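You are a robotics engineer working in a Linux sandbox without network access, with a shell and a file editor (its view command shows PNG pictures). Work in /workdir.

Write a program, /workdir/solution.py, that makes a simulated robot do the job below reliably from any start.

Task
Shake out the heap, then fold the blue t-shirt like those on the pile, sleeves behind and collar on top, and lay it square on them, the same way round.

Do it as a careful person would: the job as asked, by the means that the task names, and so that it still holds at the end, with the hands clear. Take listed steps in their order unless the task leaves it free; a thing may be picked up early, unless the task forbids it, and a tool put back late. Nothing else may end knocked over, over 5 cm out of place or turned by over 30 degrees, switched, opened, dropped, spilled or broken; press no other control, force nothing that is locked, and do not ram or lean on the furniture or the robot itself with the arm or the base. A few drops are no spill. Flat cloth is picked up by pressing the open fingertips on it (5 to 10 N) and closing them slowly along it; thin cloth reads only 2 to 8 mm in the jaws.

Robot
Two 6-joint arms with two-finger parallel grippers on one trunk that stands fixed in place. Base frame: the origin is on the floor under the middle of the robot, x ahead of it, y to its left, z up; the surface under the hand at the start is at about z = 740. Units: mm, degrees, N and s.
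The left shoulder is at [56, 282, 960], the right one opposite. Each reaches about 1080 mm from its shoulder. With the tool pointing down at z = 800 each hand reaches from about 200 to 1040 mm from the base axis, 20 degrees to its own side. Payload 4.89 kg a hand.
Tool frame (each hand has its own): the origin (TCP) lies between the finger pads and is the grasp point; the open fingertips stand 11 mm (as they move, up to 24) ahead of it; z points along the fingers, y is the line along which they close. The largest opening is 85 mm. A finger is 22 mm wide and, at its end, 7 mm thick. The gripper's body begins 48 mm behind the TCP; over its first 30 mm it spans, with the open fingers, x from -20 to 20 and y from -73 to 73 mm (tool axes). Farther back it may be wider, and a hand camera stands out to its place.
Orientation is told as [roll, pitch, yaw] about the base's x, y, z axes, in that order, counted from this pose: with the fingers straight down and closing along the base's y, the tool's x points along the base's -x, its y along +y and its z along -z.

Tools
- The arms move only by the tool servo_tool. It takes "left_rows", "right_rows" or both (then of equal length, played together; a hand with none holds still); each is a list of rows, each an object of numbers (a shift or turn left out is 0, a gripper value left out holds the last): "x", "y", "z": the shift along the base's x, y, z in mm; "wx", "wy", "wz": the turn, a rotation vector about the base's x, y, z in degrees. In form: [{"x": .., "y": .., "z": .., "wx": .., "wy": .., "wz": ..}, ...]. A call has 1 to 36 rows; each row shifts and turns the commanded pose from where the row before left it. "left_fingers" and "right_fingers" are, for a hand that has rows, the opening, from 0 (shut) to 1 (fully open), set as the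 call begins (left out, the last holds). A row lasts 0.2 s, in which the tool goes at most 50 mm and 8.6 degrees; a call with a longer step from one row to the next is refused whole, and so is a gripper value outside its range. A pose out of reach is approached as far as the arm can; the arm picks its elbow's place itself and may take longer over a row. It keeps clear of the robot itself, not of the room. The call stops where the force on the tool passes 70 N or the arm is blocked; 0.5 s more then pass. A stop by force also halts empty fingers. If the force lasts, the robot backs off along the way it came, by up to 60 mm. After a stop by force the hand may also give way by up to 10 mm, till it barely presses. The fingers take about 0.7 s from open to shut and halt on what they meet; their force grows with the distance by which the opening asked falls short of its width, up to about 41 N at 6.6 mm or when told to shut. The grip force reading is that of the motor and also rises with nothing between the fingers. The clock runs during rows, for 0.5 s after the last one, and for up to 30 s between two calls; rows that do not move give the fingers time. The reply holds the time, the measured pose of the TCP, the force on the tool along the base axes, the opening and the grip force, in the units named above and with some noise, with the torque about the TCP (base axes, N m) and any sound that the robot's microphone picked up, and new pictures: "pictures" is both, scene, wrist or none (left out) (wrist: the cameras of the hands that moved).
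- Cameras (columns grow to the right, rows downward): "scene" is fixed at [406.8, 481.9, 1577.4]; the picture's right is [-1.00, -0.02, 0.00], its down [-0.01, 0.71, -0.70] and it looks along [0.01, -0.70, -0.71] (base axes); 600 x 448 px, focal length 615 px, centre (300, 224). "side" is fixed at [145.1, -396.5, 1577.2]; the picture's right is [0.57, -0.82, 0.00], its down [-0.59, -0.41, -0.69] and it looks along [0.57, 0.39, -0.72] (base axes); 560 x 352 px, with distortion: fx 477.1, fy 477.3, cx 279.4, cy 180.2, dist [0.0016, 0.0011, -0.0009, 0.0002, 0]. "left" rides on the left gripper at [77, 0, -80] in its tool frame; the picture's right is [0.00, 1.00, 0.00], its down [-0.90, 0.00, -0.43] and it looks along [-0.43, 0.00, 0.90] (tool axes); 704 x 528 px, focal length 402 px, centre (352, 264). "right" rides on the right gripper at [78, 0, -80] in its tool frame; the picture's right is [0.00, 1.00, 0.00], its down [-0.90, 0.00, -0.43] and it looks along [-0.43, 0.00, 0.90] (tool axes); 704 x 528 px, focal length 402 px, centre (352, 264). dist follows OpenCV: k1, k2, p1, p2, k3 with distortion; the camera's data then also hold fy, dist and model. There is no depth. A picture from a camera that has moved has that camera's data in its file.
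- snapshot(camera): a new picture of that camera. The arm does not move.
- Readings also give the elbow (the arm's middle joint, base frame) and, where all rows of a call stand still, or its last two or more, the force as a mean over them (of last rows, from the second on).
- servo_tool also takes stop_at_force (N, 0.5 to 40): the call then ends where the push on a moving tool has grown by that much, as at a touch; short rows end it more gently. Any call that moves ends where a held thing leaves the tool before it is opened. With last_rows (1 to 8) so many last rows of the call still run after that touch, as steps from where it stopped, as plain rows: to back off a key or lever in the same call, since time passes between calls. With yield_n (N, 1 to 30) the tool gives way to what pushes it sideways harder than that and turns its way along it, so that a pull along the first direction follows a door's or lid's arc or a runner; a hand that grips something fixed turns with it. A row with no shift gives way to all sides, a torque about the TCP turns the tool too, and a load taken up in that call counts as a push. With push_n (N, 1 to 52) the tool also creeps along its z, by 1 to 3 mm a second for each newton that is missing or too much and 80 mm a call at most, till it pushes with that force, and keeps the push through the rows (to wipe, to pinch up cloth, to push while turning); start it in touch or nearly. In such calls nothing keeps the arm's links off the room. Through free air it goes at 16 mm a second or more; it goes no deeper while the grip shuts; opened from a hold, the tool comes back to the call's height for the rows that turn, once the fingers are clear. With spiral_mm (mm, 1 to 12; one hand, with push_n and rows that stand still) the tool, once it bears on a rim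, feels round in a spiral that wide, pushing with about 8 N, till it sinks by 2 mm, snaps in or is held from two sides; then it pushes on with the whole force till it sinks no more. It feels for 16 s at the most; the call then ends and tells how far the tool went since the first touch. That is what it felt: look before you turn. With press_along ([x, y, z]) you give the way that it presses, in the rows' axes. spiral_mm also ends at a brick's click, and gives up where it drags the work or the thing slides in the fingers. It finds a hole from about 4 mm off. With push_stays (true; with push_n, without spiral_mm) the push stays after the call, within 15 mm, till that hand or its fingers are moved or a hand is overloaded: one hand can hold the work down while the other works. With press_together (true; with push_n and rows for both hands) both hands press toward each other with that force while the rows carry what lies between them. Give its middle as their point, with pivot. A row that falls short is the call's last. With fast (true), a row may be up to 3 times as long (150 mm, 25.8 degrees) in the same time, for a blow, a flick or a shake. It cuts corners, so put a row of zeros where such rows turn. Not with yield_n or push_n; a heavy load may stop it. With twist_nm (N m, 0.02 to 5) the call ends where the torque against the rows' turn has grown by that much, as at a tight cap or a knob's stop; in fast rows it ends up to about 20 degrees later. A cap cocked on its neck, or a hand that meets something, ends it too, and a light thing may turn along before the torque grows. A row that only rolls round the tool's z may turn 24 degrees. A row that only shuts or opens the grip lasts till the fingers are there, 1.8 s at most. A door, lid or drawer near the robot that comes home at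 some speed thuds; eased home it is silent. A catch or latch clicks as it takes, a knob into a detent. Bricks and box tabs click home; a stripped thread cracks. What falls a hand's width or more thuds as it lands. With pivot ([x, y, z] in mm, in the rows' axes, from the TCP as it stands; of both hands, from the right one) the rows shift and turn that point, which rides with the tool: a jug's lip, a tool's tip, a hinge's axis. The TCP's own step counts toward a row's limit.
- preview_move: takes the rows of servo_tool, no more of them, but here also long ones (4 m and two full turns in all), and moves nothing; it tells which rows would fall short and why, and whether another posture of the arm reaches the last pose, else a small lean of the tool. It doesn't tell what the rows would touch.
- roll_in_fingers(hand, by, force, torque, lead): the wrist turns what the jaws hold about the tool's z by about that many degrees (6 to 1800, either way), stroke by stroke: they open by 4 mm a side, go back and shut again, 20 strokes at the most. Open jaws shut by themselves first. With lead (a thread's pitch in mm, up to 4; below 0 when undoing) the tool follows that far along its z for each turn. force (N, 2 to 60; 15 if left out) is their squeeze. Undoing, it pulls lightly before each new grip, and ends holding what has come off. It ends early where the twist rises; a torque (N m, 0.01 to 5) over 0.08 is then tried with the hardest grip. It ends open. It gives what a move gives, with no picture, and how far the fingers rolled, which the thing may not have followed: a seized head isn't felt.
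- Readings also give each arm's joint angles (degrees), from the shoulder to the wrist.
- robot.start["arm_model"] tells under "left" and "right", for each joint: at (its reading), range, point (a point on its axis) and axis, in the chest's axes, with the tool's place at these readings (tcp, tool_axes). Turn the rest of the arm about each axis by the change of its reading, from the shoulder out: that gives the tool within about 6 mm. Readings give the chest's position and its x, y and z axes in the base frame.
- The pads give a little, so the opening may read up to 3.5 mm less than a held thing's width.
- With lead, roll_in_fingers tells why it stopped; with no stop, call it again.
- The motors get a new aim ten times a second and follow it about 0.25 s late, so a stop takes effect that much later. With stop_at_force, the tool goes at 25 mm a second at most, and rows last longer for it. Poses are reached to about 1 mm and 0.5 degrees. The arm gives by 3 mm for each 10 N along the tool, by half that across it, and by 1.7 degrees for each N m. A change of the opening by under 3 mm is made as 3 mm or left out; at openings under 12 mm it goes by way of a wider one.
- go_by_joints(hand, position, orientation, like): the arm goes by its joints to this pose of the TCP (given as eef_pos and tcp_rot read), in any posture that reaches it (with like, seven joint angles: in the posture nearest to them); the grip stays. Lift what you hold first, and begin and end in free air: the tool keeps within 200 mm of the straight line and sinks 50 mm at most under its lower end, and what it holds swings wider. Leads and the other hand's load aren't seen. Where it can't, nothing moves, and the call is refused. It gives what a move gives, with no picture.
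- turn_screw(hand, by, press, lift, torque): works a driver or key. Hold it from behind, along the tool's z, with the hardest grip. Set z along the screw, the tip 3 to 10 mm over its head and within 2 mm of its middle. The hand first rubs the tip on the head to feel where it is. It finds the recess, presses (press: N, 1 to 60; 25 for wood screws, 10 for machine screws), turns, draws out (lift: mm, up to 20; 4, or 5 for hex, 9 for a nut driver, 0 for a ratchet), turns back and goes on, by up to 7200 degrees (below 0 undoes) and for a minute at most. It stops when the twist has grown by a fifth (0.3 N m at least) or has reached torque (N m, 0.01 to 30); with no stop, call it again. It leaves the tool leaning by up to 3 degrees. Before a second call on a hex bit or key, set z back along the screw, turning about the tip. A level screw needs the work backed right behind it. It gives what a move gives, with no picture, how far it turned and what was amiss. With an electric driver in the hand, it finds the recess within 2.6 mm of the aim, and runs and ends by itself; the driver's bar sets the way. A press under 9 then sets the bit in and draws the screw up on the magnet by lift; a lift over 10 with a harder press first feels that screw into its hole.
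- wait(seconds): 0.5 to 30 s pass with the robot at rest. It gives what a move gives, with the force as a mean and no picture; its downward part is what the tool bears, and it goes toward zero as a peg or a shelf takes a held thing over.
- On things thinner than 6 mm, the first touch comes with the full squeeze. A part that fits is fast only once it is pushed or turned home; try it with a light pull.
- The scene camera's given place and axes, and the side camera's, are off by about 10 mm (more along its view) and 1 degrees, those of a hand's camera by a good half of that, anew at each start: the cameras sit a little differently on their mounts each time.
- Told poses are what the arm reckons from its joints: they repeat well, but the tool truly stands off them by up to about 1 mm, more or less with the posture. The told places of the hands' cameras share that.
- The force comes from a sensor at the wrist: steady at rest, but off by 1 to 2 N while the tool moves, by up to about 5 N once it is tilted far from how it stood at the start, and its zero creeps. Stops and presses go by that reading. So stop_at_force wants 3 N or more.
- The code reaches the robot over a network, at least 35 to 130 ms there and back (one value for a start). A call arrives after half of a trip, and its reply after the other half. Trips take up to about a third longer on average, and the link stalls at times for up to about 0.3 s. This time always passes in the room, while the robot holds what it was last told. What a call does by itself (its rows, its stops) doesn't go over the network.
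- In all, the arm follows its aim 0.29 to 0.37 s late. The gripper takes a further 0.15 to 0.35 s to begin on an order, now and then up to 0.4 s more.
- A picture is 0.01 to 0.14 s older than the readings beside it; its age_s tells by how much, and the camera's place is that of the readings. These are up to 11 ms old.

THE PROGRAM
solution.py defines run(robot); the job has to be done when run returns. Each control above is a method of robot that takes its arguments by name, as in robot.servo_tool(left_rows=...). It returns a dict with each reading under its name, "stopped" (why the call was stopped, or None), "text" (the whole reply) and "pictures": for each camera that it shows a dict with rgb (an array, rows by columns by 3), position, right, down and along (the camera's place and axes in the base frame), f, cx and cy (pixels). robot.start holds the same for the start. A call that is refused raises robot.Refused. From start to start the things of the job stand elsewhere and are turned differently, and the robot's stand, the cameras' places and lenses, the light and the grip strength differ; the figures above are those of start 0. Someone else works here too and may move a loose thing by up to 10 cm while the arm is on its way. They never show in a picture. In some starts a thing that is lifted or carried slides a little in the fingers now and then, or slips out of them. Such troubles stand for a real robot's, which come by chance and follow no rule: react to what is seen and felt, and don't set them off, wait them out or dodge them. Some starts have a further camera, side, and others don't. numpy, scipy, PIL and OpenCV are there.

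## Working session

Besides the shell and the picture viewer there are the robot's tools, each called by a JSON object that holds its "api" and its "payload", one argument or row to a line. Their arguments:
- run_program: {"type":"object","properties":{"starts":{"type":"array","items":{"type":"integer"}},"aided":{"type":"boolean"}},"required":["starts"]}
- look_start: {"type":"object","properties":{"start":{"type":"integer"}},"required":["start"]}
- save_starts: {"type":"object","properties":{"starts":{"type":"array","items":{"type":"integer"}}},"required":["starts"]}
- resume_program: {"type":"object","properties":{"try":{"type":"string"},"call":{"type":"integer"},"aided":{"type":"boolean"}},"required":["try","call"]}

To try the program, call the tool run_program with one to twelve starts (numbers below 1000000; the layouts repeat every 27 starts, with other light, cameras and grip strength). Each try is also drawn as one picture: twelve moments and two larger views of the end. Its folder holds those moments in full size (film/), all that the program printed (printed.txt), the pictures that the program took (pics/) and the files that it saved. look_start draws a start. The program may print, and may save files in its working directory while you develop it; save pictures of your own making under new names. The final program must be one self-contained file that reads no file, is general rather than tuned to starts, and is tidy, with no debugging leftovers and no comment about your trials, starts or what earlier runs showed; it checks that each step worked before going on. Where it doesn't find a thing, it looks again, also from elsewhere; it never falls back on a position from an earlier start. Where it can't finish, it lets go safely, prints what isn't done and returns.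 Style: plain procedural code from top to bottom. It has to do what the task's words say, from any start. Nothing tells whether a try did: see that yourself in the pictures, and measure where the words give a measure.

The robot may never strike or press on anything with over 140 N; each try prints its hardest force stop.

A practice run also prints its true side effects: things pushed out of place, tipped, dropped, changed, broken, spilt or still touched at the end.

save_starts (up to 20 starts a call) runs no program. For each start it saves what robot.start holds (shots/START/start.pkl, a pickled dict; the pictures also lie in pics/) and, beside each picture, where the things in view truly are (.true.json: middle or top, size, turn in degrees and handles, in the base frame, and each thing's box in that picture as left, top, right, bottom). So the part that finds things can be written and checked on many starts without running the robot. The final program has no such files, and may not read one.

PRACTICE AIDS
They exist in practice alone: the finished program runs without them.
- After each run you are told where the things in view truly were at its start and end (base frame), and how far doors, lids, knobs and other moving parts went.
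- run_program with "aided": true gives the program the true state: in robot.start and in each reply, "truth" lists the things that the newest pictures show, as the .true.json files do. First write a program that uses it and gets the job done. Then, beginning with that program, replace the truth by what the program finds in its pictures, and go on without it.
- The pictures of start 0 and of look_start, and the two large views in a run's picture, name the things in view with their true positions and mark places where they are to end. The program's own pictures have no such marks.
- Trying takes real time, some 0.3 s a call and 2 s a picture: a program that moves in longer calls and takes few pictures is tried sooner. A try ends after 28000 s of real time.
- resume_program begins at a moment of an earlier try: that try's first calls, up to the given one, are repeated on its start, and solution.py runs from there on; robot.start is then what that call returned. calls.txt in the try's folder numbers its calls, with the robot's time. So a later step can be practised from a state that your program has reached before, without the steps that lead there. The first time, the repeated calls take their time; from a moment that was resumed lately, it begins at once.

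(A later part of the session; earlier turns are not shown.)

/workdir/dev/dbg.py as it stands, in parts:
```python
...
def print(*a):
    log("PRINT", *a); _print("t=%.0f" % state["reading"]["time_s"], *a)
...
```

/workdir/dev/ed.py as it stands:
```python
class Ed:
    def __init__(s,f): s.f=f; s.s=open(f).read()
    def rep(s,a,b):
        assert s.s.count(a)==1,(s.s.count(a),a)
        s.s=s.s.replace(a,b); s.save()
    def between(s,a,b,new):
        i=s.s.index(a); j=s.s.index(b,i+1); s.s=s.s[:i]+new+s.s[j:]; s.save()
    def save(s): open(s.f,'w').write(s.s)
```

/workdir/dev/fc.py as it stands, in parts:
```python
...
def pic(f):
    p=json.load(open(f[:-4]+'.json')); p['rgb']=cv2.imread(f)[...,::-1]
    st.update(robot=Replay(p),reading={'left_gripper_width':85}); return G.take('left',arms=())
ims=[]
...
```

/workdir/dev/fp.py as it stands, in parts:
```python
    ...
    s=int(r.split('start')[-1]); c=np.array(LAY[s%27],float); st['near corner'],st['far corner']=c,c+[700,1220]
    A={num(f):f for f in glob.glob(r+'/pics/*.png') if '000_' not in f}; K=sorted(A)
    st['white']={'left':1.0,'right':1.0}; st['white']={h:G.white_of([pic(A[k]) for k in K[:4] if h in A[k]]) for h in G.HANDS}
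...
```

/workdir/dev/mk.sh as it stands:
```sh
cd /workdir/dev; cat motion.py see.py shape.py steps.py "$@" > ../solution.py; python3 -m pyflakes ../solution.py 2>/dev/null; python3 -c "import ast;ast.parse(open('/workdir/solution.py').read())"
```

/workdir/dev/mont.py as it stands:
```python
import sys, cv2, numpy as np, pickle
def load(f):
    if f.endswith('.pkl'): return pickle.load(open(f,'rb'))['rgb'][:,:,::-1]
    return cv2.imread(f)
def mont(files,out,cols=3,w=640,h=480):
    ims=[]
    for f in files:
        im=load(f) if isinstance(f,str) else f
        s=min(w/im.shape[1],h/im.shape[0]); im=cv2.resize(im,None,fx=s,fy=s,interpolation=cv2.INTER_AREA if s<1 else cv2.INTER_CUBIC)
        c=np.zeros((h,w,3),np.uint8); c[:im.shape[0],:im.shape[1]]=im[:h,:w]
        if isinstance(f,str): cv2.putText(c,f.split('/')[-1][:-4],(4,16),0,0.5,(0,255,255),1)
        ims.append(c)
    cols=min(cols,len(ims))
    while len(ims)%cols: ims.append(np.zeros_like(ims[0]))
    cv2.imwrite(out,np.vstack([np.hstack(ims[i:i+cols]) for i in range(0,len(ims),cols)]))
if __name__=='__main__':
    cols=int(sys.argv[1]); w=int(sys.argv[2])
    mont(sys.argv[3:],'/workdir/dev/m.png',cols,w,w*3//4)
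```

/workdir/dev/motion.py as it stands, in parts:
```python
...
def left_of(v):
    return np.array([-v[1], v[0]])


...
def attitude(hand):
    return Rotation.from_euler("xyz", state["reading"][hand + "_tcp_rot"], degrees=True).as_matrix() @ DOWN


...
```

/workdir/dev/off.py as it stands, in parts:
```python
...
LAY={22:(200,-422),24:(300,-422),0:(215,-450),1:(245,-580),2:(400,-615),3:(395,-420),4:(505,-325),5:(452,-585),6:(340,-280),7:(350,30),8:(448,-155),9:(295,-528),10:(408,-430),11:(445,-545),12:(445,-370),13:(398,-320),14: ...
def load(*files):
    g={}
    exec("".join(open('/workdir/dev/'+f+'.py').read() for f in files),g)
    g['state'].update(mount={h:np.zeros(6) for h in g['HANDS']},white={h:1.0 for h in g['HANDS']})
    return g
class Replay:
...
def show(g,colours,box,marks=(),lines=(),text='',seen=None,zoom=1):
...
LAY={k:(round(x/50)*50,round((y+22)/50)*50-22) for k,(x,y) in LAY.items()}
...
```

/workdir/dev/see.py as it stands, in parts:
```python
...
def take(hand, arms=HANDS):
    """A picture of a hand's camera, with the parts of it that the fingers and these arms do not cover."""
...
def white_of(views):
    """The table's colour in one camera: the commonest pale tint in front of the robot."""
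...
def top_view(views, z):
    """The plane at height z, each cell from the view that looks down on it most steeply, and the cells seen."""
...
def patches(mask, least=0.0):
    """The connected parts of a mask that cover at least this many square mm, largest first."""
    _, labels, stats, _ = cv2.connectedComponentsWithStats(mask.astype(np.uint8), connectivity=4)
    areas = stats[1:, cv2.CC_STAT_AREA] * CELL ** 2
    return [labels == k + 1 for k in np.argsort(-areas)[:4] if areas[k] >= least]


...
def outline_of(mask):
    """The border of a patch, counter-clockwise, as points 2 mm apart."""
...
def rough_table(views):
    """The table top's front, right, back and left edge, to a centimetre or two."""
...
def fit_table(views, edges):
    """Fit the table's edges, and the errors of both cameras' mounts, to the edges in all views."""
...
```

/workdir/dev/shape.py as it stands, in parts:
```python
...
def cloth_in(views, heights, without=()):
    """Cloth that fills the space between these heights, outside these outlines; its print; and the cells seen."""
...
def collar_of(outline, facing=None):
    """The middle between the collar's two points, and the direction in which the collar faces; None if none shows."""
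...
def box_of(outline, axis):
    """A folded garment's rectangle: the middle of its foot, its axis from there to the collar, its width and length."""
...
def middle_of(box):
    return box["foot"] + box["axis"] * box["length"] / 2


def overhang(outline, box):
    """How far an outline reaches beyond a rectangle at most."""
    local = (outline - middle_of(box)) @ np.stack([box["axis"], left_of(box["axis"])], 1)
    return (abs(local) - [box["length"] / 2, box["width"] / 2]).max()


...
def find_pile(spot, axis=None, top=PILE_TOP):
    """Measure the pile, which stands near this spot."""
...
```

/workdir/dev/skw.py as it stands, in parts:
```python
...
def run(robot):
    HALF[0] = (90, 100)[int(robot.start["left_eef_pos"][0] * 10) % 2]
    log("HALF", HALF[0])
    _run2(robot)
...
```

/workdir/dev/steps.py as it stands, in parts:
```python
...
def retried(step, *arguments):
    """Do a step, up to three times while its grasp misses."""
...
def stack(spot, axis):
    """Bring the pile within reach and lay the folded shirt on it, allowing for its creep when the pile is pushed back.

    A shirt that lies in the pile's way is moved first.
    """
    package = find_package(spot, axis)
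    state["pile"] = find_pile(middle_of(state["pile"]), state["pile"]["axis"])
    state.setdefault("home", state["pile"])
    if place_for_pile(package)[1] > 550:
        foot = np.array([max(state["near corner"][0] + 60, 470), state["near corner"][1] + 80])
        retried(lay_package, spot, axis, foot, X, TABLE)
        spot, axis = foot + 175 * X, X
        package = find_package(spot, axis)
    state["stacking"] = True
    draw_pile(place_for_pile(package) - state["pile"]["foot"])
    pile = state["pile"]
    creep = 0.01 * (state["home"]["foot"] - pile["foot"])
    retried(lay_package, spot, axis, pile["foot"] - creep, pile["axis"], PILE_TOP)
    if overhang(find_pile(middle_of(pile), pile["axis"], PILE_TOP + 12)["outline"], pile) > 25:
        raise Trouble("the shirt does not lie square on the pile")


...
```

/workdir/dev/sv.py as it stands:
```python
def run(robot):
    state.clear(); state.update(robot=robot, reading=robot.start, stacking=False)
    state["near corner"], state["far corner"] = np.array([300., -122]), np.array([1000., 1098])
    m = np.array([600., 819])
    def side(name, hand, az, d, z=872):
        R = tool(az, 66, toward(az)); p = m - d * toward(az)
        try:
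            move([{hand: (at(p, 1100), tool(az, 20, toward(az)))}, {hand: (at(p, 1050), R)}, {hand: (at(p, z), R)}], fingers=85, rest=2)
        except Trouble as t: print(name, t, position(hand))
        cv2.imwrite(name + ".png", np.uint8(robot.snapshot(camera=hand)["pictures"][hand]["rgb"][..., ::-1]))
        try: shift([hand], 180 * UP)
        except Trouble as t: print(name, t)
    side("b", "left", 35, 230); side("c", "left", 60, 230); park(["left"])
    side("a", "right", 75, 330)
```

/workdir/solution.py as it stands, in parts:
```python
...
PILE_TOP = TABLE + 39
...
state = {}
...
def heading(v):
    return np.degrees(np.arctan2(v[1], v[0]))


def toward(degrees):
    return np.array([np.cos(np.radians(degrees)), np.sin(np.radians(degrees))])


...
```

View /workdir/dev/m.png

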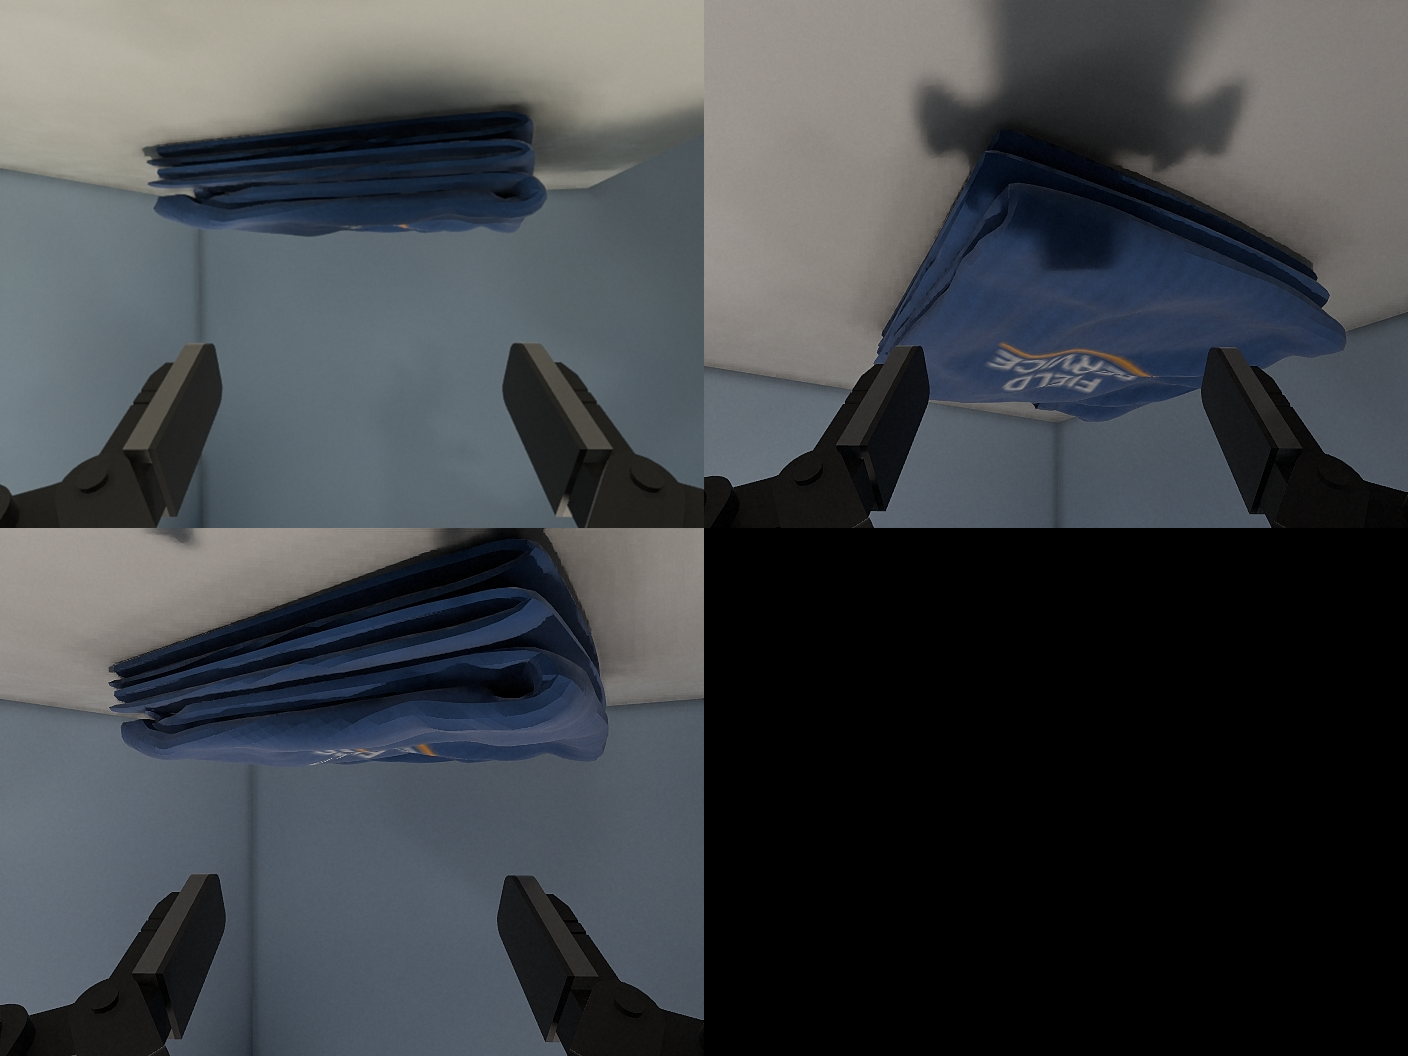

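```bash
cd /workdir/dev; cp steps.py old/steps_054.py; cp shape.py old/shape_054.py; python3 - <<'E'
from ed import Ed
e=Ed('steps.py')
e.rep('''    """Bring the pile within reach and lay the folded shirt on it, allowing for its creep when the pile is pushed back.

    A shirt that lies in the pile's way is moved first.
    """''','''    """Bring the pile within reach and lay the folded shirt on it. A shirt that lies in the pile's way is moved first.

    The aim allows for the shirt's slant when laid far to the left, and for its creep when the pile is pushed back.
    """''')
e.rep('''    creep = 0.01 * (state["home"]["foot"] - pile["foot"])
    retried(lay_package, spot, axis, pile["foot"] - creep, pile["axis"], PILE_TOP)
    if overhang(find_pile(middle_of(pile), pile["axis"], PILE_TOP + 12)["outline"], pile) > 25:
''','''    creep, slant = 0.018 * (state["home"]["foot"] - pile["foot"]), max(pile["foot"][1] - 250, 0) / 170
    retried(lay_package, spot, axis, pile["foot"] - creep, toward(heading(pile["axis"]) - slant), PILE_TOP)
    if overhang(find_pile(middle_of(pile), pile["axis"], PILE_TOP + 12)["outline"] + creep, pile) > 25:
''')
E
python3 dry.py 7 26 0 21 | tail -30; sh mk.sh; cp ../solution.py old/final_057.py; awk 'length>120' ../solution.py | wc -l
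```

```text
layout 7 [350.  28.] (584, 997, -94)
  grip turned -20 lean 28 right [813. 195.] ['lay_face_up', 'retried']
  grip turned -15 lean 34 right [887. 152.] ['fold_far_side', 'retried']
  draw [ -40. -485.] foot [369. 524.]
  grip turned 0 lean 12 right [630. 324.] ['hang_package', 'lay_package']
  push [ 42. 485.]
  sim 237 s, cpu 1
layout 26 [350. -72.] (563, 943, -90)
  grip turned -15 lean 14 right [791. 150.] ['lay_face_up', 'retried']
  grip turned -15 lean 30 right [929.  52.] ['fold_far_side', 'retried']
  grip turned 25 lean 32 right [481. 484.] ['fold_hem', 'retried']
  draw [  17. -533.] foot [405. 410.]
  push [-20. 533.]
  sim 238 s, cpu 1
layout 0 [ 250. -472.] (530, 508, -105)
  draw [ 128. -392.] foot [488. 162.]
  push [-60. 374.]
  push [-99.  27.]
  sim 243 s, cpu 1
layout 21 [ 300. -622.] (533, 332, -84)
  draw [  74. -254.] foot [432.  60.]
  push [-86. 253.]
  sim 229 s, cpu 1
0
```

{"api": "run_program", "payload": {
  "starts": [1081,1083,1085,1087,1089,1090,1091,1093,1094,1100,1104,1106]
}}

```text
start 1081: the program ran to its end; ended at 334 s after 167 calls; force stops 0; side effects: none; picture: runs/057_start1081/film.png
truly, at the start (base frame, mm): blue t-shirt middle [535.0, -175.0, 784.0], its own corners (two of the hem, then the upper outer ends) [[441.0, -185.0, 745.0], [546.0, -155.0, 742.0], [457.0, -304.0, 752.0], [466.0, -115.0, 741.0]], the middle of its top edge [647.0, -205.0, 744.0], 12% lying open; folded blue t-shirt middle [477.0, 382.0, 769.0], turned -91.0 degrees
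truly, at the end (base frame, mm): blue t-shirt middle [458.0, 374.0, 795.0], its own corners (two of the hem, then the upper outer ends) [[615.0, 427.0, 784.0], [583.0, 317.0, 787.0], [533.0, 415.0, 790.0], [525.0, 312.0, 801.0]], the middle of its top edge [633.0, 366.0, 781.0], 26% lying open

start 1083: the program ran to its end; ended at 323 s after 160 calls; force stops 0; side effects: none; picture: runs/057_start1083/film.png
truly, at the start (base frame, mm): blue t-shirt middle [687.0, -4.0, 784.0], its own corners (two of the hem, then the upper outer ends) [[593.0, 3.0, 744.0], [700.0, 13.0, 742.0], [586.0, -118.0, 752.0], [629.0, 66.0, 741.0]], the middle of its top edge [791.0, -55.0, 744.0], 12% lying open
truly, at the end (base frame, mm): blue t-shirt middle [607.0, 590.0, 793.0], its own corners (two of the hem, then the upper outer ends) [[763.0, 618.0, 784.0], [736.0, 506.0, 785.0], [675.0, 639.0, 796.0], [683.0, 539.0, 808.0]], the middle of its top edge [786.0, 590.0, 781.0], 28% lying open

start 1085: the program ran to its end; ended at 333 s after 160 calls; force stops 0; side effects: none; picture: runs/057_start1085/film.png
truly, at the start (base frame, mm): blue t-shirt middle [687.0, -184.0, 784.0], its own corners (two of the hem, then the upper outer ends) [[593.0, -173.0, 744.0], [701.0, -168.0, 742.0], [581.0, -294.0, 752.0], [632.0, -111.0, 741.0]], the middle of its top edge [789.0, -239.0, 744.0], 12% lying open; folded blue t-shirt middle [736.0, 370.0, 769.0], turned -83.0 degrees; folded blue t-shirt middle [751.0, 383.0, 749.0], turned -86.0 degrees
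truly, at the end (base frame, mm): blue t-shirt middle [730.0, 370.0, 793.0], its own corners (two of the hem, then the upper outer ends) [[880.0, 460.0, 784.0], [870.0, 323.0, 786.0], [810.0, 407.0, 790.0], [814.0, 340.0, 807.0]], the middle of its top edge [908.0, 393.0, 781.0], 28% lying open

start 1087: the program ran to its end; ended at 969 s after 455 calls; force stops 0; side effects: none; picture: runs/057_start1087/film.png
truly, at the start (base frame, mm): blue t-shirt middle [561.0, 463.0, 784.0], its own corners (two of the hem, then the upper outer ends) [[468.0, 480.0, 744.0], [576.0, 479.0, 742.0], [449.0, 360.0, 752.0], [511.0, 539.0, 741.0]], the middle of its top edge [659.0, 402.0, 744.0], 12% lying open
truly, at the end (base frame, mm): blue t-shirt middle [479.0, 185.0, 775.0], its own corners (two of the hem, then the upper outer ends) [[364.0, 224.0, 742.0], [490.0, 180.0, 757.0], [494.0, 256.0, 741.0], [514.0, 112.0, 743.0]], the middle of its top edge [504.0, 219.0, 741.0], 15% lying open
An attempt failed: cloth sticks out of a fold
Trying again: the tip lay beyond the right hand's reach
An attempt failed: the shirt has not fallen open
An attempt failed: a fold came out 190 by 636 mm
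Trying again: the tip lay beyond the right hand's reach
An attempt failed: the shirt has not fallen open
An attempt failed: the shirt has not fallen open
Trying again: the two views disagree about the lowest corner
Trying again: the two views disagree about the lowest corner
An attempt failed: the two views disagree about the lowest corner
An attempt failed: the shirt has not fallen open
An attempt failed: stopped in row 36 (left hand): the held thing left the tool; the commanded pose is now the measured one
An attempt failed: stopped in row 21 (right hand): the held thing left the tool; the commanded pose is now the measured one
Trying again: the cloth has been moved
Trying again: the cloth has been moved
An attempt failed: the cloth has been moved
Not done: the shirt does not lie folded and square on the pile

start 1089: the program ran to its end; ended at 331 s after 160 calls; force stops 0; side effects: none; picture: runs/057_start1089/film.png
truly, at the start (base frame, mm): blue t-shirt middle [552.0, -143.0, 784.0], its own corners (two of the hem, then the upper outer ends) [[459.0, -125.0, 745.0], [568.0, -127.0, 742.0], [440.0, -245.0, 752.0], [503.0, -66.0, 741.0]], the middle of its top edge [650.0, -204.0, 744.0], 12% lying open; folded blue t-shirt middle [607.0, 440.0, 769.0], turned -85.0 degrees; folded blue t-shirt middle [622.0, 451.0, 749.0], turned -87.0 degrees
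truly, at the end (base frame, mm): blue t-shirt middle [590.0, 434.0, 792.0], its own corners (two of the hem, then the upper outer ends) [[751.0, 493.0, 782.0], [737.0, 379.0, 785.0], [668.0, 476.0, 798.0], [651.0, 380.0, 799.0]], the middle of its top edge [763.0, 453.0, 781.0], 26% lying open

start 1090: the program ran to its end; ended at 324 s after 160 calls; force stops 0; side effects: none; picture: runs/057_start1090/film.png
truly, at the start (base frame, mm): blue t-shirt middle [670.0, -36.0, 784.0], its own corners (two of the hem, then the upper outer ends) [[577.0, -50.0, 744.0], [680.0, -16.0, 742.0], [598.0, -169.0, 752.0], [598.0, 20.0, 741.0]], the middle of its top edge [783.0, -61.0, 744.0], 12% lying open; folded blue t-shirt middle [723.0, 529.0, 769.0], turned -94.0 degrees
truly, at the end (base frame, mm): blue t-shirt middle [709.0, 532.0, 793.0], its own corners (two of the hem, then the upper outer ends) [[862.0, 574.0, 782.0], [835.0, 445.0, 784.0], [792.0, 566.0, 790.0], [785.0, 484.0, 804.0]], the middle of its top edge [885.0, 532.0, 781.0], 28% lying open

start 1091: the program ran to its end; ended at 324 s after 160 calls; force stops 0; side effects: none; picture: runs/057_start1091/film.png
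truly, at the start (base frame, mm): blue t-shirt middle [757.0, -62.0, 784.0], its own corners (two of the hem, then the upper outer ends) [[663.0, -75.0, 744.0], [766.0, -42.0, 742.0], [683.0, -194.0, 752.0], [685.0, -5.0, 741.0]], the middle of its top edge [869.0, -89.0, 744.0], 12% lying open
truly, at the end (base frame, mm): blue t-shirt middle [697.0, 459.0, 792.0], its own corners (two of the hem, then the upper outer ends) [[860.0, 486.0, 791.0], [825.0, 370.0, 786.0], [761.0, 488.0, 787.0], [750.0, 413.0, 806.0]], the middle of its top edge [872.0, 443.0, 781.0], 27% lying open

start 1093: the program ran to its end; ended at 334 s after 160 calls; force stops 0; side effects: none; picture: runs/057_start1093/film.png
truly, at the start (base frame, mm): blue t-shirt middle [682.0, 137.0, 784.0], its own corners (two of the hem, then the upper outer ends) [[588.0, 143.0, 744.0], [696.0, 154.0, 742.0], [583.0, 22.0, 752.0], [624.0, 207.0, 741.0]], the middle of its top edge [787.0, 87.0, 744.0], 12% lying open; folded blue t-shirt middle [639.0, 619.0, 769.0], turned -85.0 degrees
truly, at the end (base frame, mm): blue t-shirt middle [631.0, 614.0, 791.0], its own corners (two of the hem, then the upper outer ends) [[785.0, 682.0, 784.0], [779.0, 541.0, 784.0], [718.0, 658.0, 793.0], [706.0, 570.0, 802.0]], the middle of its top edge [805.0, 637.0, 781.0], 28% lying open

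start 1094: the program ran to its end; ended at 324 s after 160 calls; force stops 0; side effects: none; picture: runs/057_start1094/film.png
truly, at the start (base frame, mm): blue t-shirt middle [477.0, 13.0, 784.0], its own corners (two of the hem, then the upper outer ends) [[387.0, 42.0, 745.0], [495.0, 26.0, 742.0], [353.0, -74.0, 752.0], [438.0, 95.0, 741.0]], the middle of its top edge [567.0, -60.0, 744.0], 12% lying open; folded blue t-shirt middle [564.0, 581.0, 769.0], turned -95.0 degrees
truly, at the end (base frame, mm): blue t-shirt middle [557.0, 572.0, 793.0], its own corners (two of the hem, then the upper outer ends) [[725.0, 611.0, 784.0], [694.0, 511.0, 786.0], [630.0, 617.0, 789.0], [614.0, 505.0, 802.0]], the middle of its top edge [728.0, 556.0, 781.0], 27% lying open

start 1100: the program ran to its end; ended at 339 s after 160 calls; force stops 0; side effects: none; picture: runs/057_start1100/film.png
truly, at the start (base frame, mm): blue t-shirt middle [781.0, -77.0, 784.0], its own corners (two of the hem, then the upper outer ends) [[689.0, -53.0, 745.0], [797.0, -63.0, 742.0], [662.0, -171.0, 752.0], [737.0, 3.0, 741.0]], the middle of its top edge [874.0, -145.0, 744.0], 12% lying open
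truly, at the end (base frame, mm): blue t-shirt middle [725.0, 432.0, 795.0], its own corners (two of the hem, then the upper outer ends) [[854.0, 500.0, 799.0], [849.0, 366.0, 786.0], [803.0, 461.0, 791.0], [806.0, 384.0, 804.0]], the middle of its top edge [902.0, 440.0, 781.0], 27% lying open

start 1104: the program ran to its end; ended at 327 s after 160 calls; force stops 0; side effects: none; picture: runs/057_start1104/film.png
truly, at the start (base frame, mm): blue t-shirt middle [585.0, 36.0, 784.0], its own corners (two of the hem, then the upper outer ends) [[492.0, 50.0, 744.0], [600.0, 52.0, 742.0], [477.0, -70.0, 752.0], [532.0, 111.0, 741.0]], the middle of its top edge [686.0, -21.0, 744.0], 12% lying open; folded blue t-shirt middle [546.0, 523.0, 769.0], turned -83.0 degrees; folded blue t-shirt middle [560.0, 536.0, 749.0], turned -85.0 degrees
truly, at the end (base frame, mm): blue t-shirt middle [529.0, 520.0, 793.0], its own corners (two of the hem, then the upper outer ends) [[678.0, 598.0, 791.0], [667.0, 473.0, 791.0], [586.0, 578.0, 792.0], [600.0, 478.0, 795.0]], the middle of its top edge [700.0, 555.0, 781.0], 27% lying open

start 1106: the program ran to its end; ended at 332 s after 161 calls; force stops 0; side effects: none; picture: runs/057_start1106/film.png
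truly, at the start (base frame, mm): blue t-shirt middle [566.0, 408.0, 784.0], its own corners (two of the hem, then the upper outer ends) [[472.0, 406.0, 744.0], [578.0, 426.0, 742.0], [477.0, 286.0, 752.0], [502.0, 473.0, 741.0]], the middle of its top edge [675.0, 368.0, 744.0], 12% lying open
truly, at the end (base frame, mm): blue t-shirt middle [550.0, 944.0, 792.0], its own corners (two of the hem, then the upper outer ends) [[713.0, 1060.0, 781.0], [685.0, 879.0, 789.0], [626.0, 1008.0, 790.0], [617.0, 923.0, 793.0]], the middle of its top edge [723.0, 941.0, 781.0], 27% lying open
```

```bash
cd /workdir/dev; ls ../runs/057_start1087/pics | grep png | sort -n | tr '\n' ' '; echo; python3 fm.py '057*108[1359]' '057*109*' '057*110*'; cp m.png m057.png
```

```text
000_left.png 000_right.png 000_scene.png 000_side.png 002_left.png 003_right.png 005_left.png 006_right.png 009_left.png 010_right.png 013_left.png 014_right.png 016_left.png 017_right.png 020_left.png 021_right.png 023_left.png 024_right.png 027_left.png 029_right.png 033_right.png 044_left.png 046_left.png 061_right.png 063_right.png 082_left.png 085_left.png 102_left.png 103_right.png 106_left.png 107_right.png 120_left.png 121_right.png 130_left.png 131_right.png 133_left.png 134_right.png 138_left.png 155_left.png 156_right.png 160_right.png 170_left.png 172_left.png 184_right.png 197_left.png 198_right.png 201_right.png 210_left.png 212_left.png 224_right.png 226_right.png 242_left.png 244_left.png 259_left.png 260_right.png 263_left.png 264_right.png 275_left.png 276_right.png 285_left.png 286_right.png 288_left.png 289_right.png 292_left.png 309_left.png 310_right.png 313_right.png 321_left.png 324_left.png 335_right.png 346_left.png 347_right.png 350_right.png 359_left.png 361_left.png 373_right.png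 384_left.png 385_right.png 389_right.png 397_left.png 399_left.png 401_left.png 403_left.png 405_left.png 407_left.png 419_left.png 420_right.png 423_right.png 432_left.png 434_left.png 445_right.png 461_left.png 462_right.png 465_right.png 479_left.png 480_right.png 483_right.png 485_left.png 486_right.png 489_right.png 491_left.png 492_right.png 495_right.png 
1081 lay  1 pile 264x342 end 253x337 | foot off   3  -7 turn  0.8 | beyond first pile L -4 R  3 N  1 F -1 | sticks out  5 | collar  -6
1083 lay  3 pile 273x354 end 273x361 | foot off   2  -4 turn -1.2 | beyond first pile L  0 R 14 N -0 F  8 | sticks out 10 | collar  14
1085 lay  5 pile 267x346 end 269x350 | foot off   8  -4 turn  2.2 | beyond first pile L 16 R  2 N -6 F 14 | sticks out  9 | collar  -3
1089 lay  9 pile 269x349 end 262x348 | foot off   1  -6 turn  1.1 | beyond first pile L  3 R  8 N  2 F  1 | sticks out 10 | collar   1
1090 lay 10 pile 268x348 end 272x350 | foot off   1  -3 turn  2.2 | beyond first pile L 18 R  1 N  3 F  6 | sticks out 10 | collar   8
1091 lay 11 pile 268x347 end 266x349 | foot off  -0  -2 turn  2.2 | beyond first pile L 15 R  1 N  4 F  4 | sticks out 11 | collar   3
1093 lay 13 pile 264x343 end 262x349 | foot off   5  -2 turn -0.5 | beyond first pile L  9 R 12 N -2 F 10 | sticks out 14 | collar  12
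1094 lay 14 pile 265x342 end 259x341 | foot off  12  -5 turn  0.5 | beyond first pile L -1 R  7 N -9 F 11 | sticks out  6 | collar  -3
1100 lay 20 pile 272x354 end 273x359 | foot off   2  -0 turn  1.8 | beyond first pile L 17 R -2 N -0 F  9 | sticks out  8 | collar  -3
1104 lay 24 pile 261x339 end 258x342 | foot off  -0  -4 turn  2.4 | beyond first pile L 13 R  2 N  3 F  5 | sticks out  9 | collar   9
1106 lay 26 pile 274x355 end 281x360 | foot off   2   0 turn -0.5 | beyond first pile L  9 R 10 N  5 F  7 | sticks out  7 | collar   4
```

View /workdir/dev/m057.png

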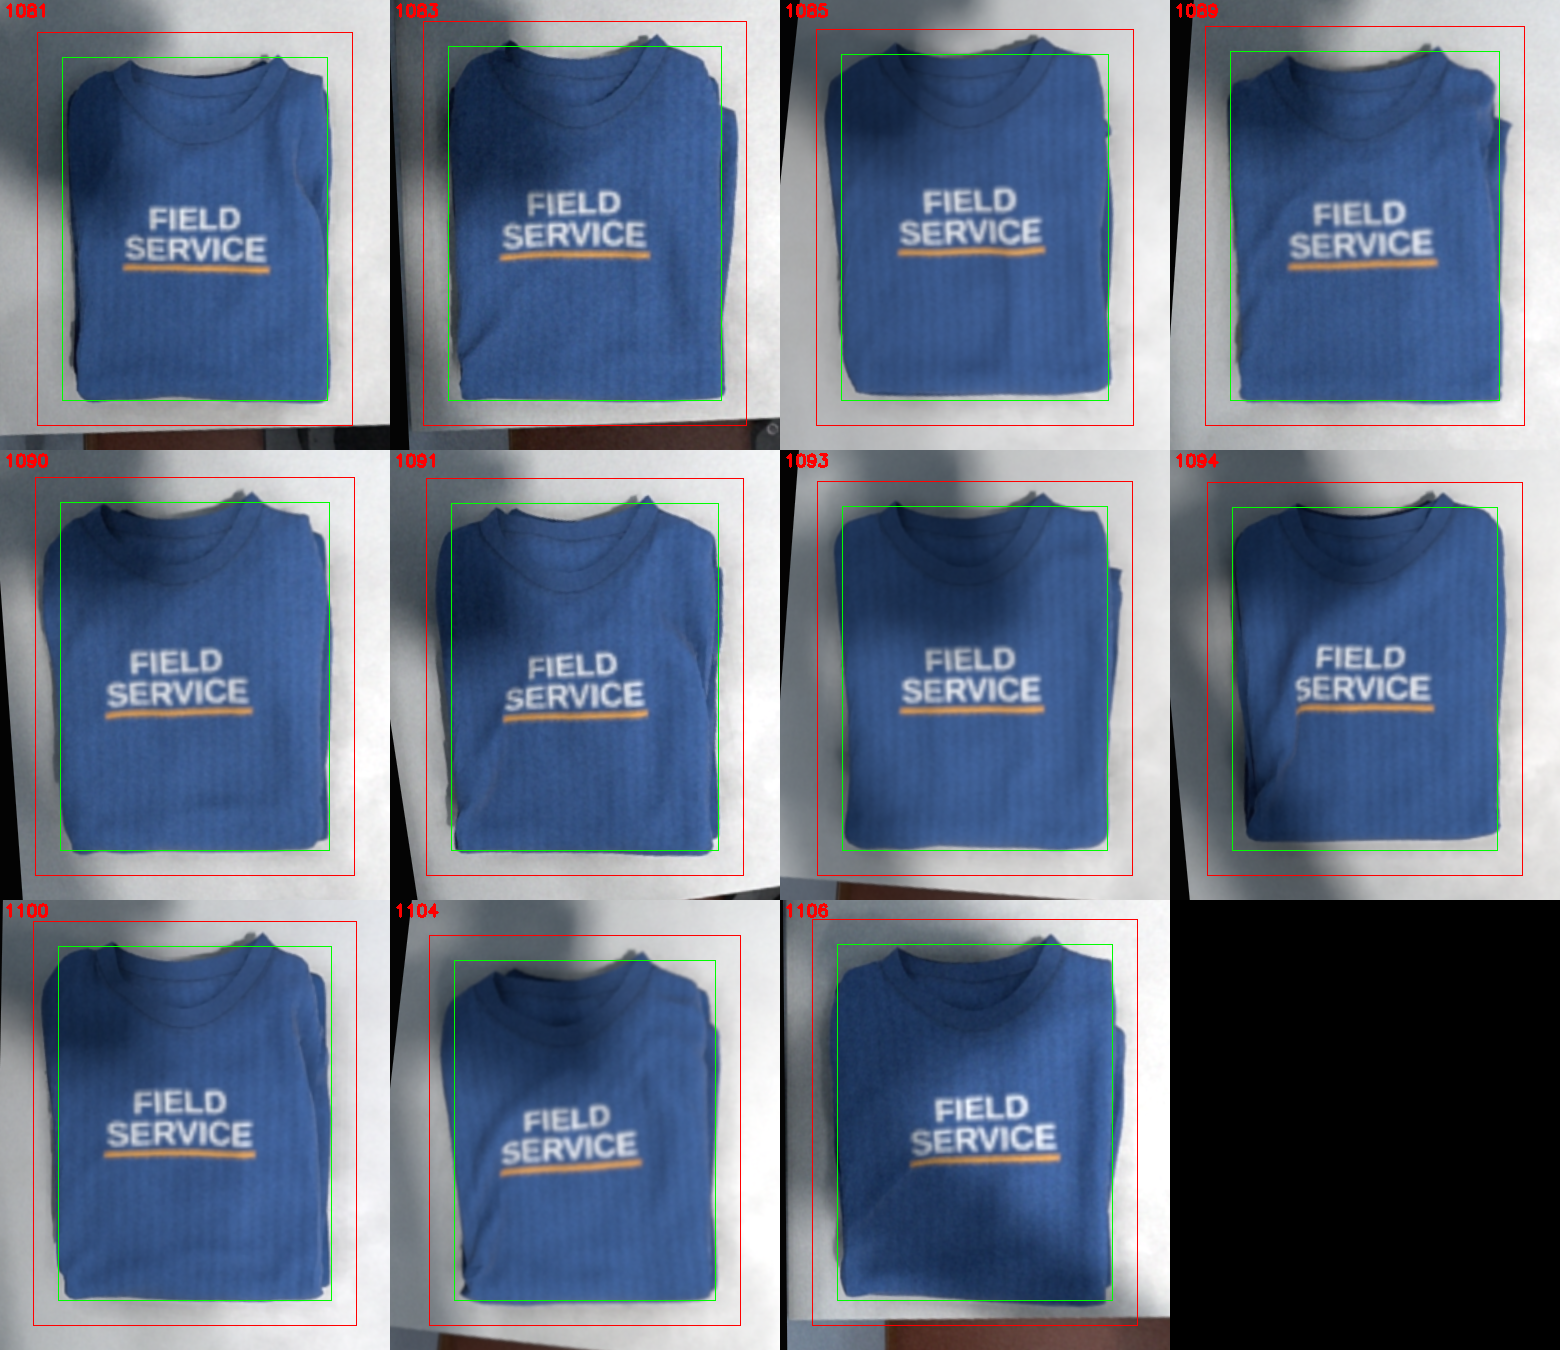

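View /workdir/runs/057_start1087/film.png

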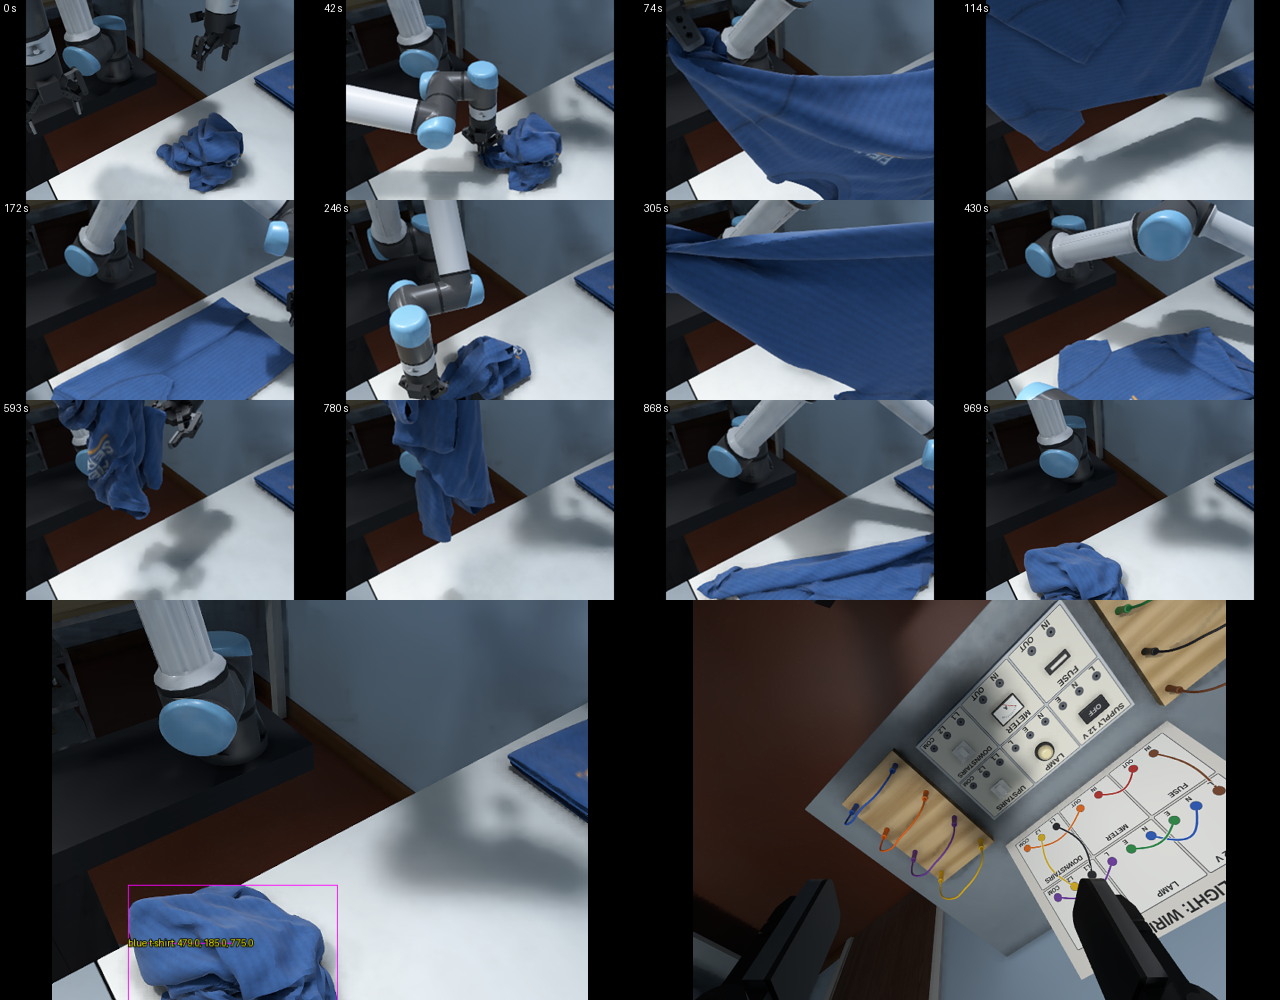

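```bash
cd /workdir/dev; cat > f87.py <<'E'
from off import *
g=load('motion','see','shape'); st=g['state']; from types import SimpleNamespace as N; G=N(**g)
def pic(f):
    p=json.load(open(f[:-4]+'.json')); p['rgb']=cv2.imread(f)[...,::-1]; h='left' if 'left' in f else 'right'
    st.update(robot=Replay(p),reading={h+'_gripper_width':85}); return G.take(h,arms=())
num=lambda f:int(f.split('/')[-1].split('_')[0])
r='/workdir/runs/057_start1087'; c=np.array(LAY[7],float); st['near corner'],st['far corner']=c,c+[700,1220]
A={num(f):f for f in glob.glob(r+'/pics/*.png') if '000_' not in f}; K=sorted(A)
st['white']={'left':1.0,'right':1.0}; st['white']={h:G.white_of([pic(A[k]) for k in K[:4] if h in A[k]]) for h in G.HANDS}
ims=[]
for ks in ((61,),(82,),(102,103),(120,121),(155,156),(184,),(224,),(242,),(259,260),(275,276),(335,),(373,)):
    V=[pic(A[k]) for k in ks]; col,seen=G.top_view(V,746); P=G.patches(G.cloth_in(V,[744])[0]); o=G.outline_of(P[0])
    if ks[0] in(120,275):
        b=G.box_of(o,-G.Y); print(ks,b['width'],b['length'],G.overhang(o,b),b['foot'],b['axis'])
        l=(o-G.middle_of(b))@np.stack([b['axis'],G.left_of(b['axis'])],1); e=abs(l)-[b['length']/2,b['width']/2]; print(l[e.max(1).argmax()])
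    ims.append(show(g,col*1.2,(260,-80,1060,920),lines=[o],text=ks,zoom=1))
cv2.imwrite('/workdir/dev/m.png',np.vstack([np.hstack(ims[i:i+3]) for i in range(0,len(ims),3)]))
E
python3 f87.py
```

```text
(120, 121) 189.09938274772236 690.4341375444378 57.54517735181577 [526.69729211 700.29938919] [-0.09767149 -0.99521871]
[ 171.28325845 -152.09486873]
(275, 276) 192.54997327524768 644.5232952635708 47.335008838819334 [580.16199696 634.7185362 ] [-0.13003028 -0.99151002]
[ 134.72117958 -143.60999548]
```

View /workdir/dev/m.png

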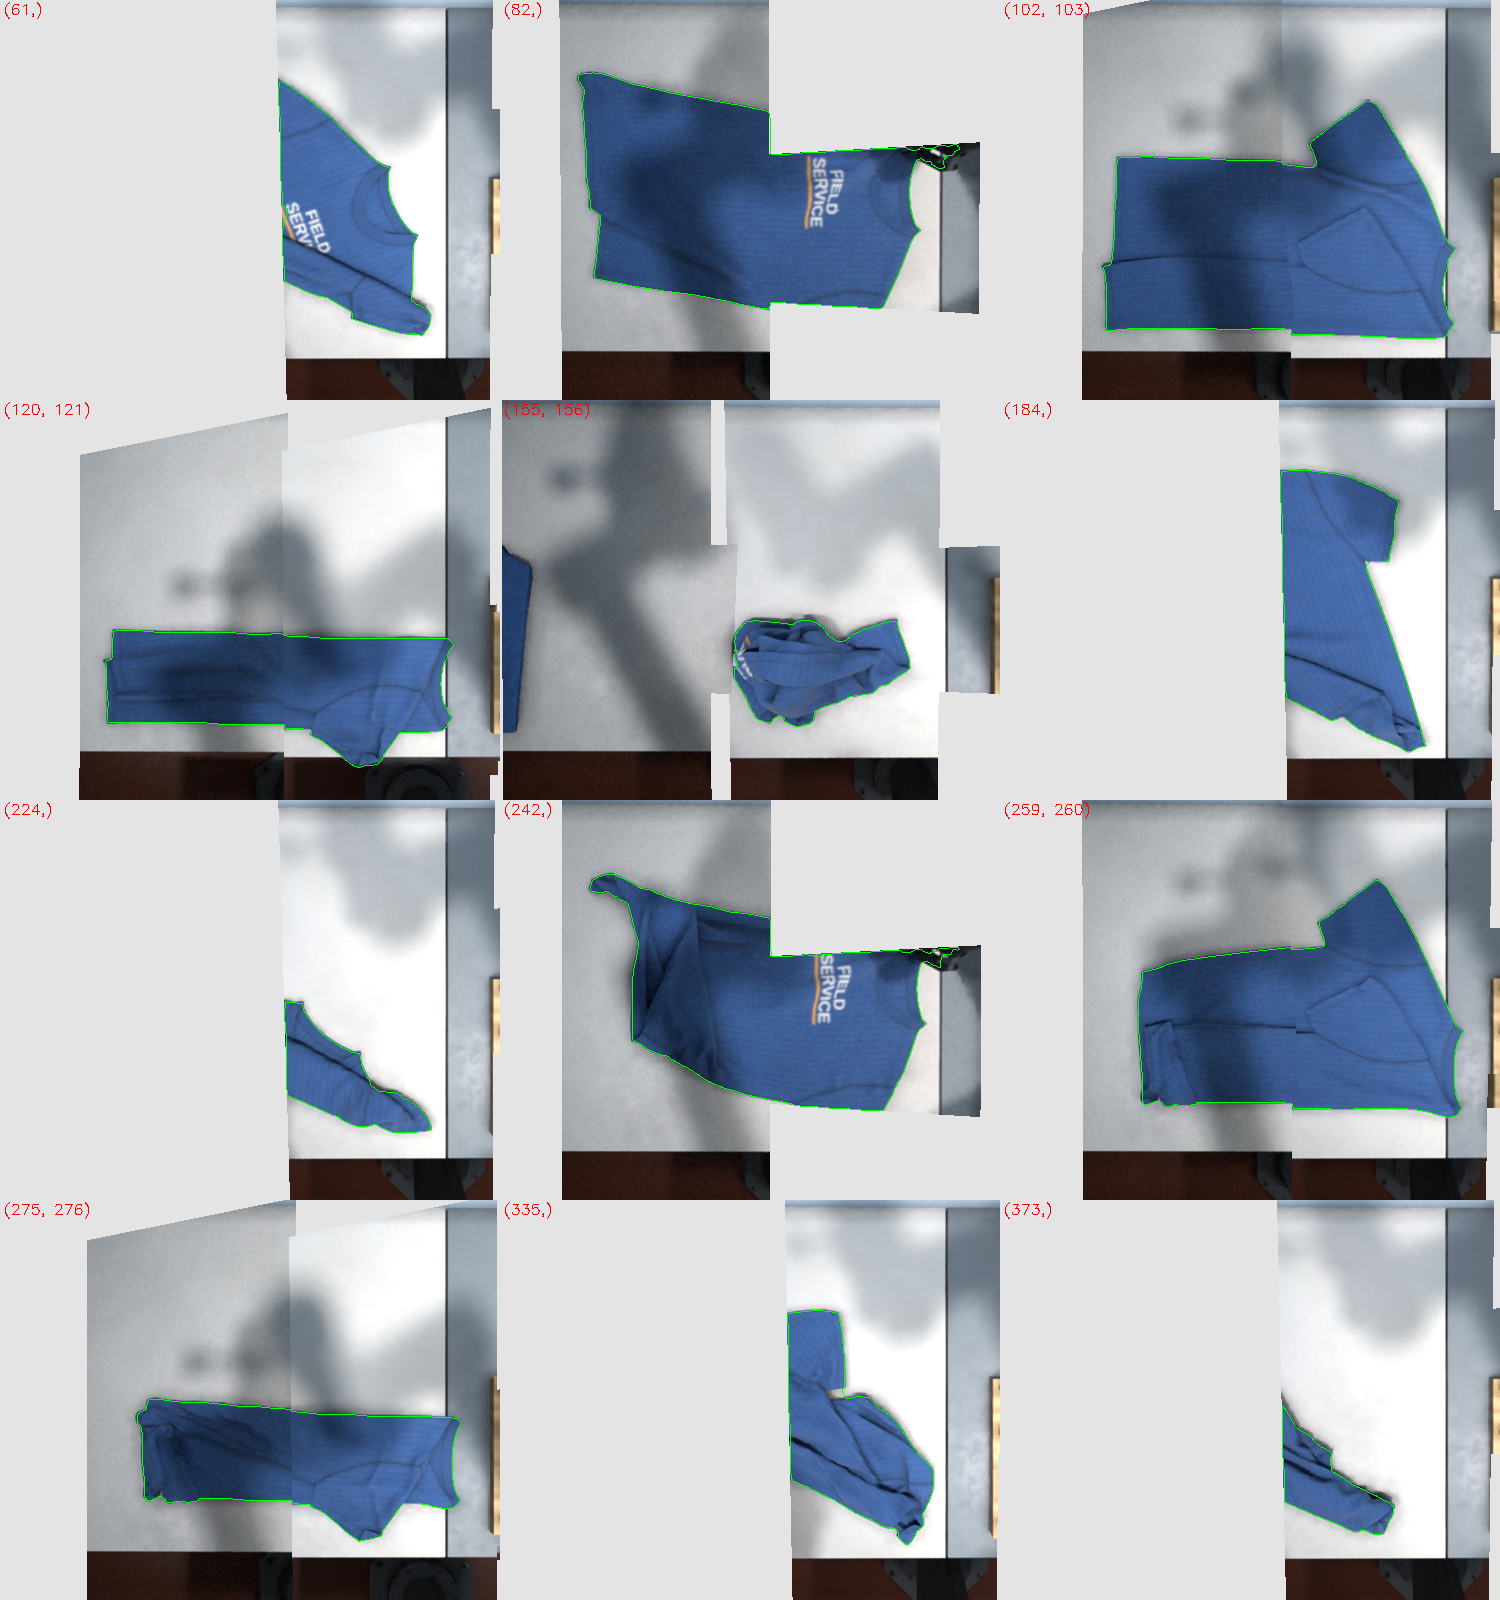

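```bash
cd /workdir/dev; cat > f88.py <<'E'
from off import *
from scipy.spatial.transform import Rotation
g=load('motion','see','shape'); st=g['state']; from types import SimpleNamespace as N; G=N(**g)
num=lambda f:int(f.split('/')[-1].split('_')[0])
r=sys.argv[1]
A={num(f):f for f in glob.glob(r+'/pics/*.png') if '000_' not in f}; K=sorted(A)
def J(f):
    p=json.load(open(f[:-4]+'.json')); p['rgb']=cv2.imread(f)[...,::-1]; return p
CT=np.array([[0,1,0],[-0.9026,0,-0.4305],[-0.4305,0,0.9026]]).T
def pose(p,h):
    R=np.stack([p[k] for k in ('right','down','along')],1)@CT.T
    return {h+'_eef_pos':np.array(p['position'])-R@G.CAMERA_AT,h+'_tcp_rot':Rotation.from_matrix(R@G.DOWN).as_euler('xyz',degrees=True),h+'_gripper_width':85}
V=[]
for a,b in zip(K[0:14:2],K[1:14:2]):
    P={'left':J(A[a]),'right':J(A[b])}; rd={**pose(P['left'],'left'),**pose(P['right'],'right')}
    for h in G.HANDS: st.update(robot=Replay(P[h]),reading=rd); V.append(G.take(h))
p=J(A[K[14]]); st.update(robot=Replay(p),reading={**rd,**pose(p,'left')}); vp=G.take('left')
st['white']={h:G.white_of([v for v in V[:4] if v['hand']==h]) for h in G.HANDS}
e=G.rough_table(V[:4]); print('rough',e); f=G.fit_table(V,e); print('fit',f); r2=G.rough_table(V); print('rough2',r2)
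e=G.fit_table(V,np.maximum(r2,[-np.inf]*3+[f[3]])); print('final',e); st['near corner'],st['far corner']=e[:2],e[2:]
c=G.cloth_in([vp],[762,777])[0]; o=G.outline_of(G.patches(c)[0]); col=G.collar_of(o); print(col); b=G.box_of(o,G.X); print(b['width'],b['length'],b['foot'])
if len(sys.argv)>2:
    ims=[show(g,G.top_view(v,740)[0],(200,-100,1200,1390),lines=[np.array([[e[0],e[1]],[e[2],e[1]],[e[2],e[3]],[e[0],e[3]]]),o]) for v in (V[:4],V,[vp])]
    im=cv2.resize(cv2.imread(A[K[14]]),ims[0].shape[1::-1]); cv2.imwrite('m.png',np.vstack([np.hstack(ims[:2]),np.hstack([ims[2],im])]))
E
python3 f88.py /workdir/runs/057_start1087 1
```

```text
rough [ 342.   20. 1036. 1072.]
fit [ 350.52735099   26.54551867 1049.96888379 1072.        ]
rough2 [ 348.   28. 1048.  870.]
final [ 350.9308893    26.67265044 1049.77391457 1072.        ]
(array([756.01637075, 980.23049326]), array([ 0.99781467, -0.06607482]))
199.33141085370494 352.28765667949796 [404.35378676 969.37710789]
```

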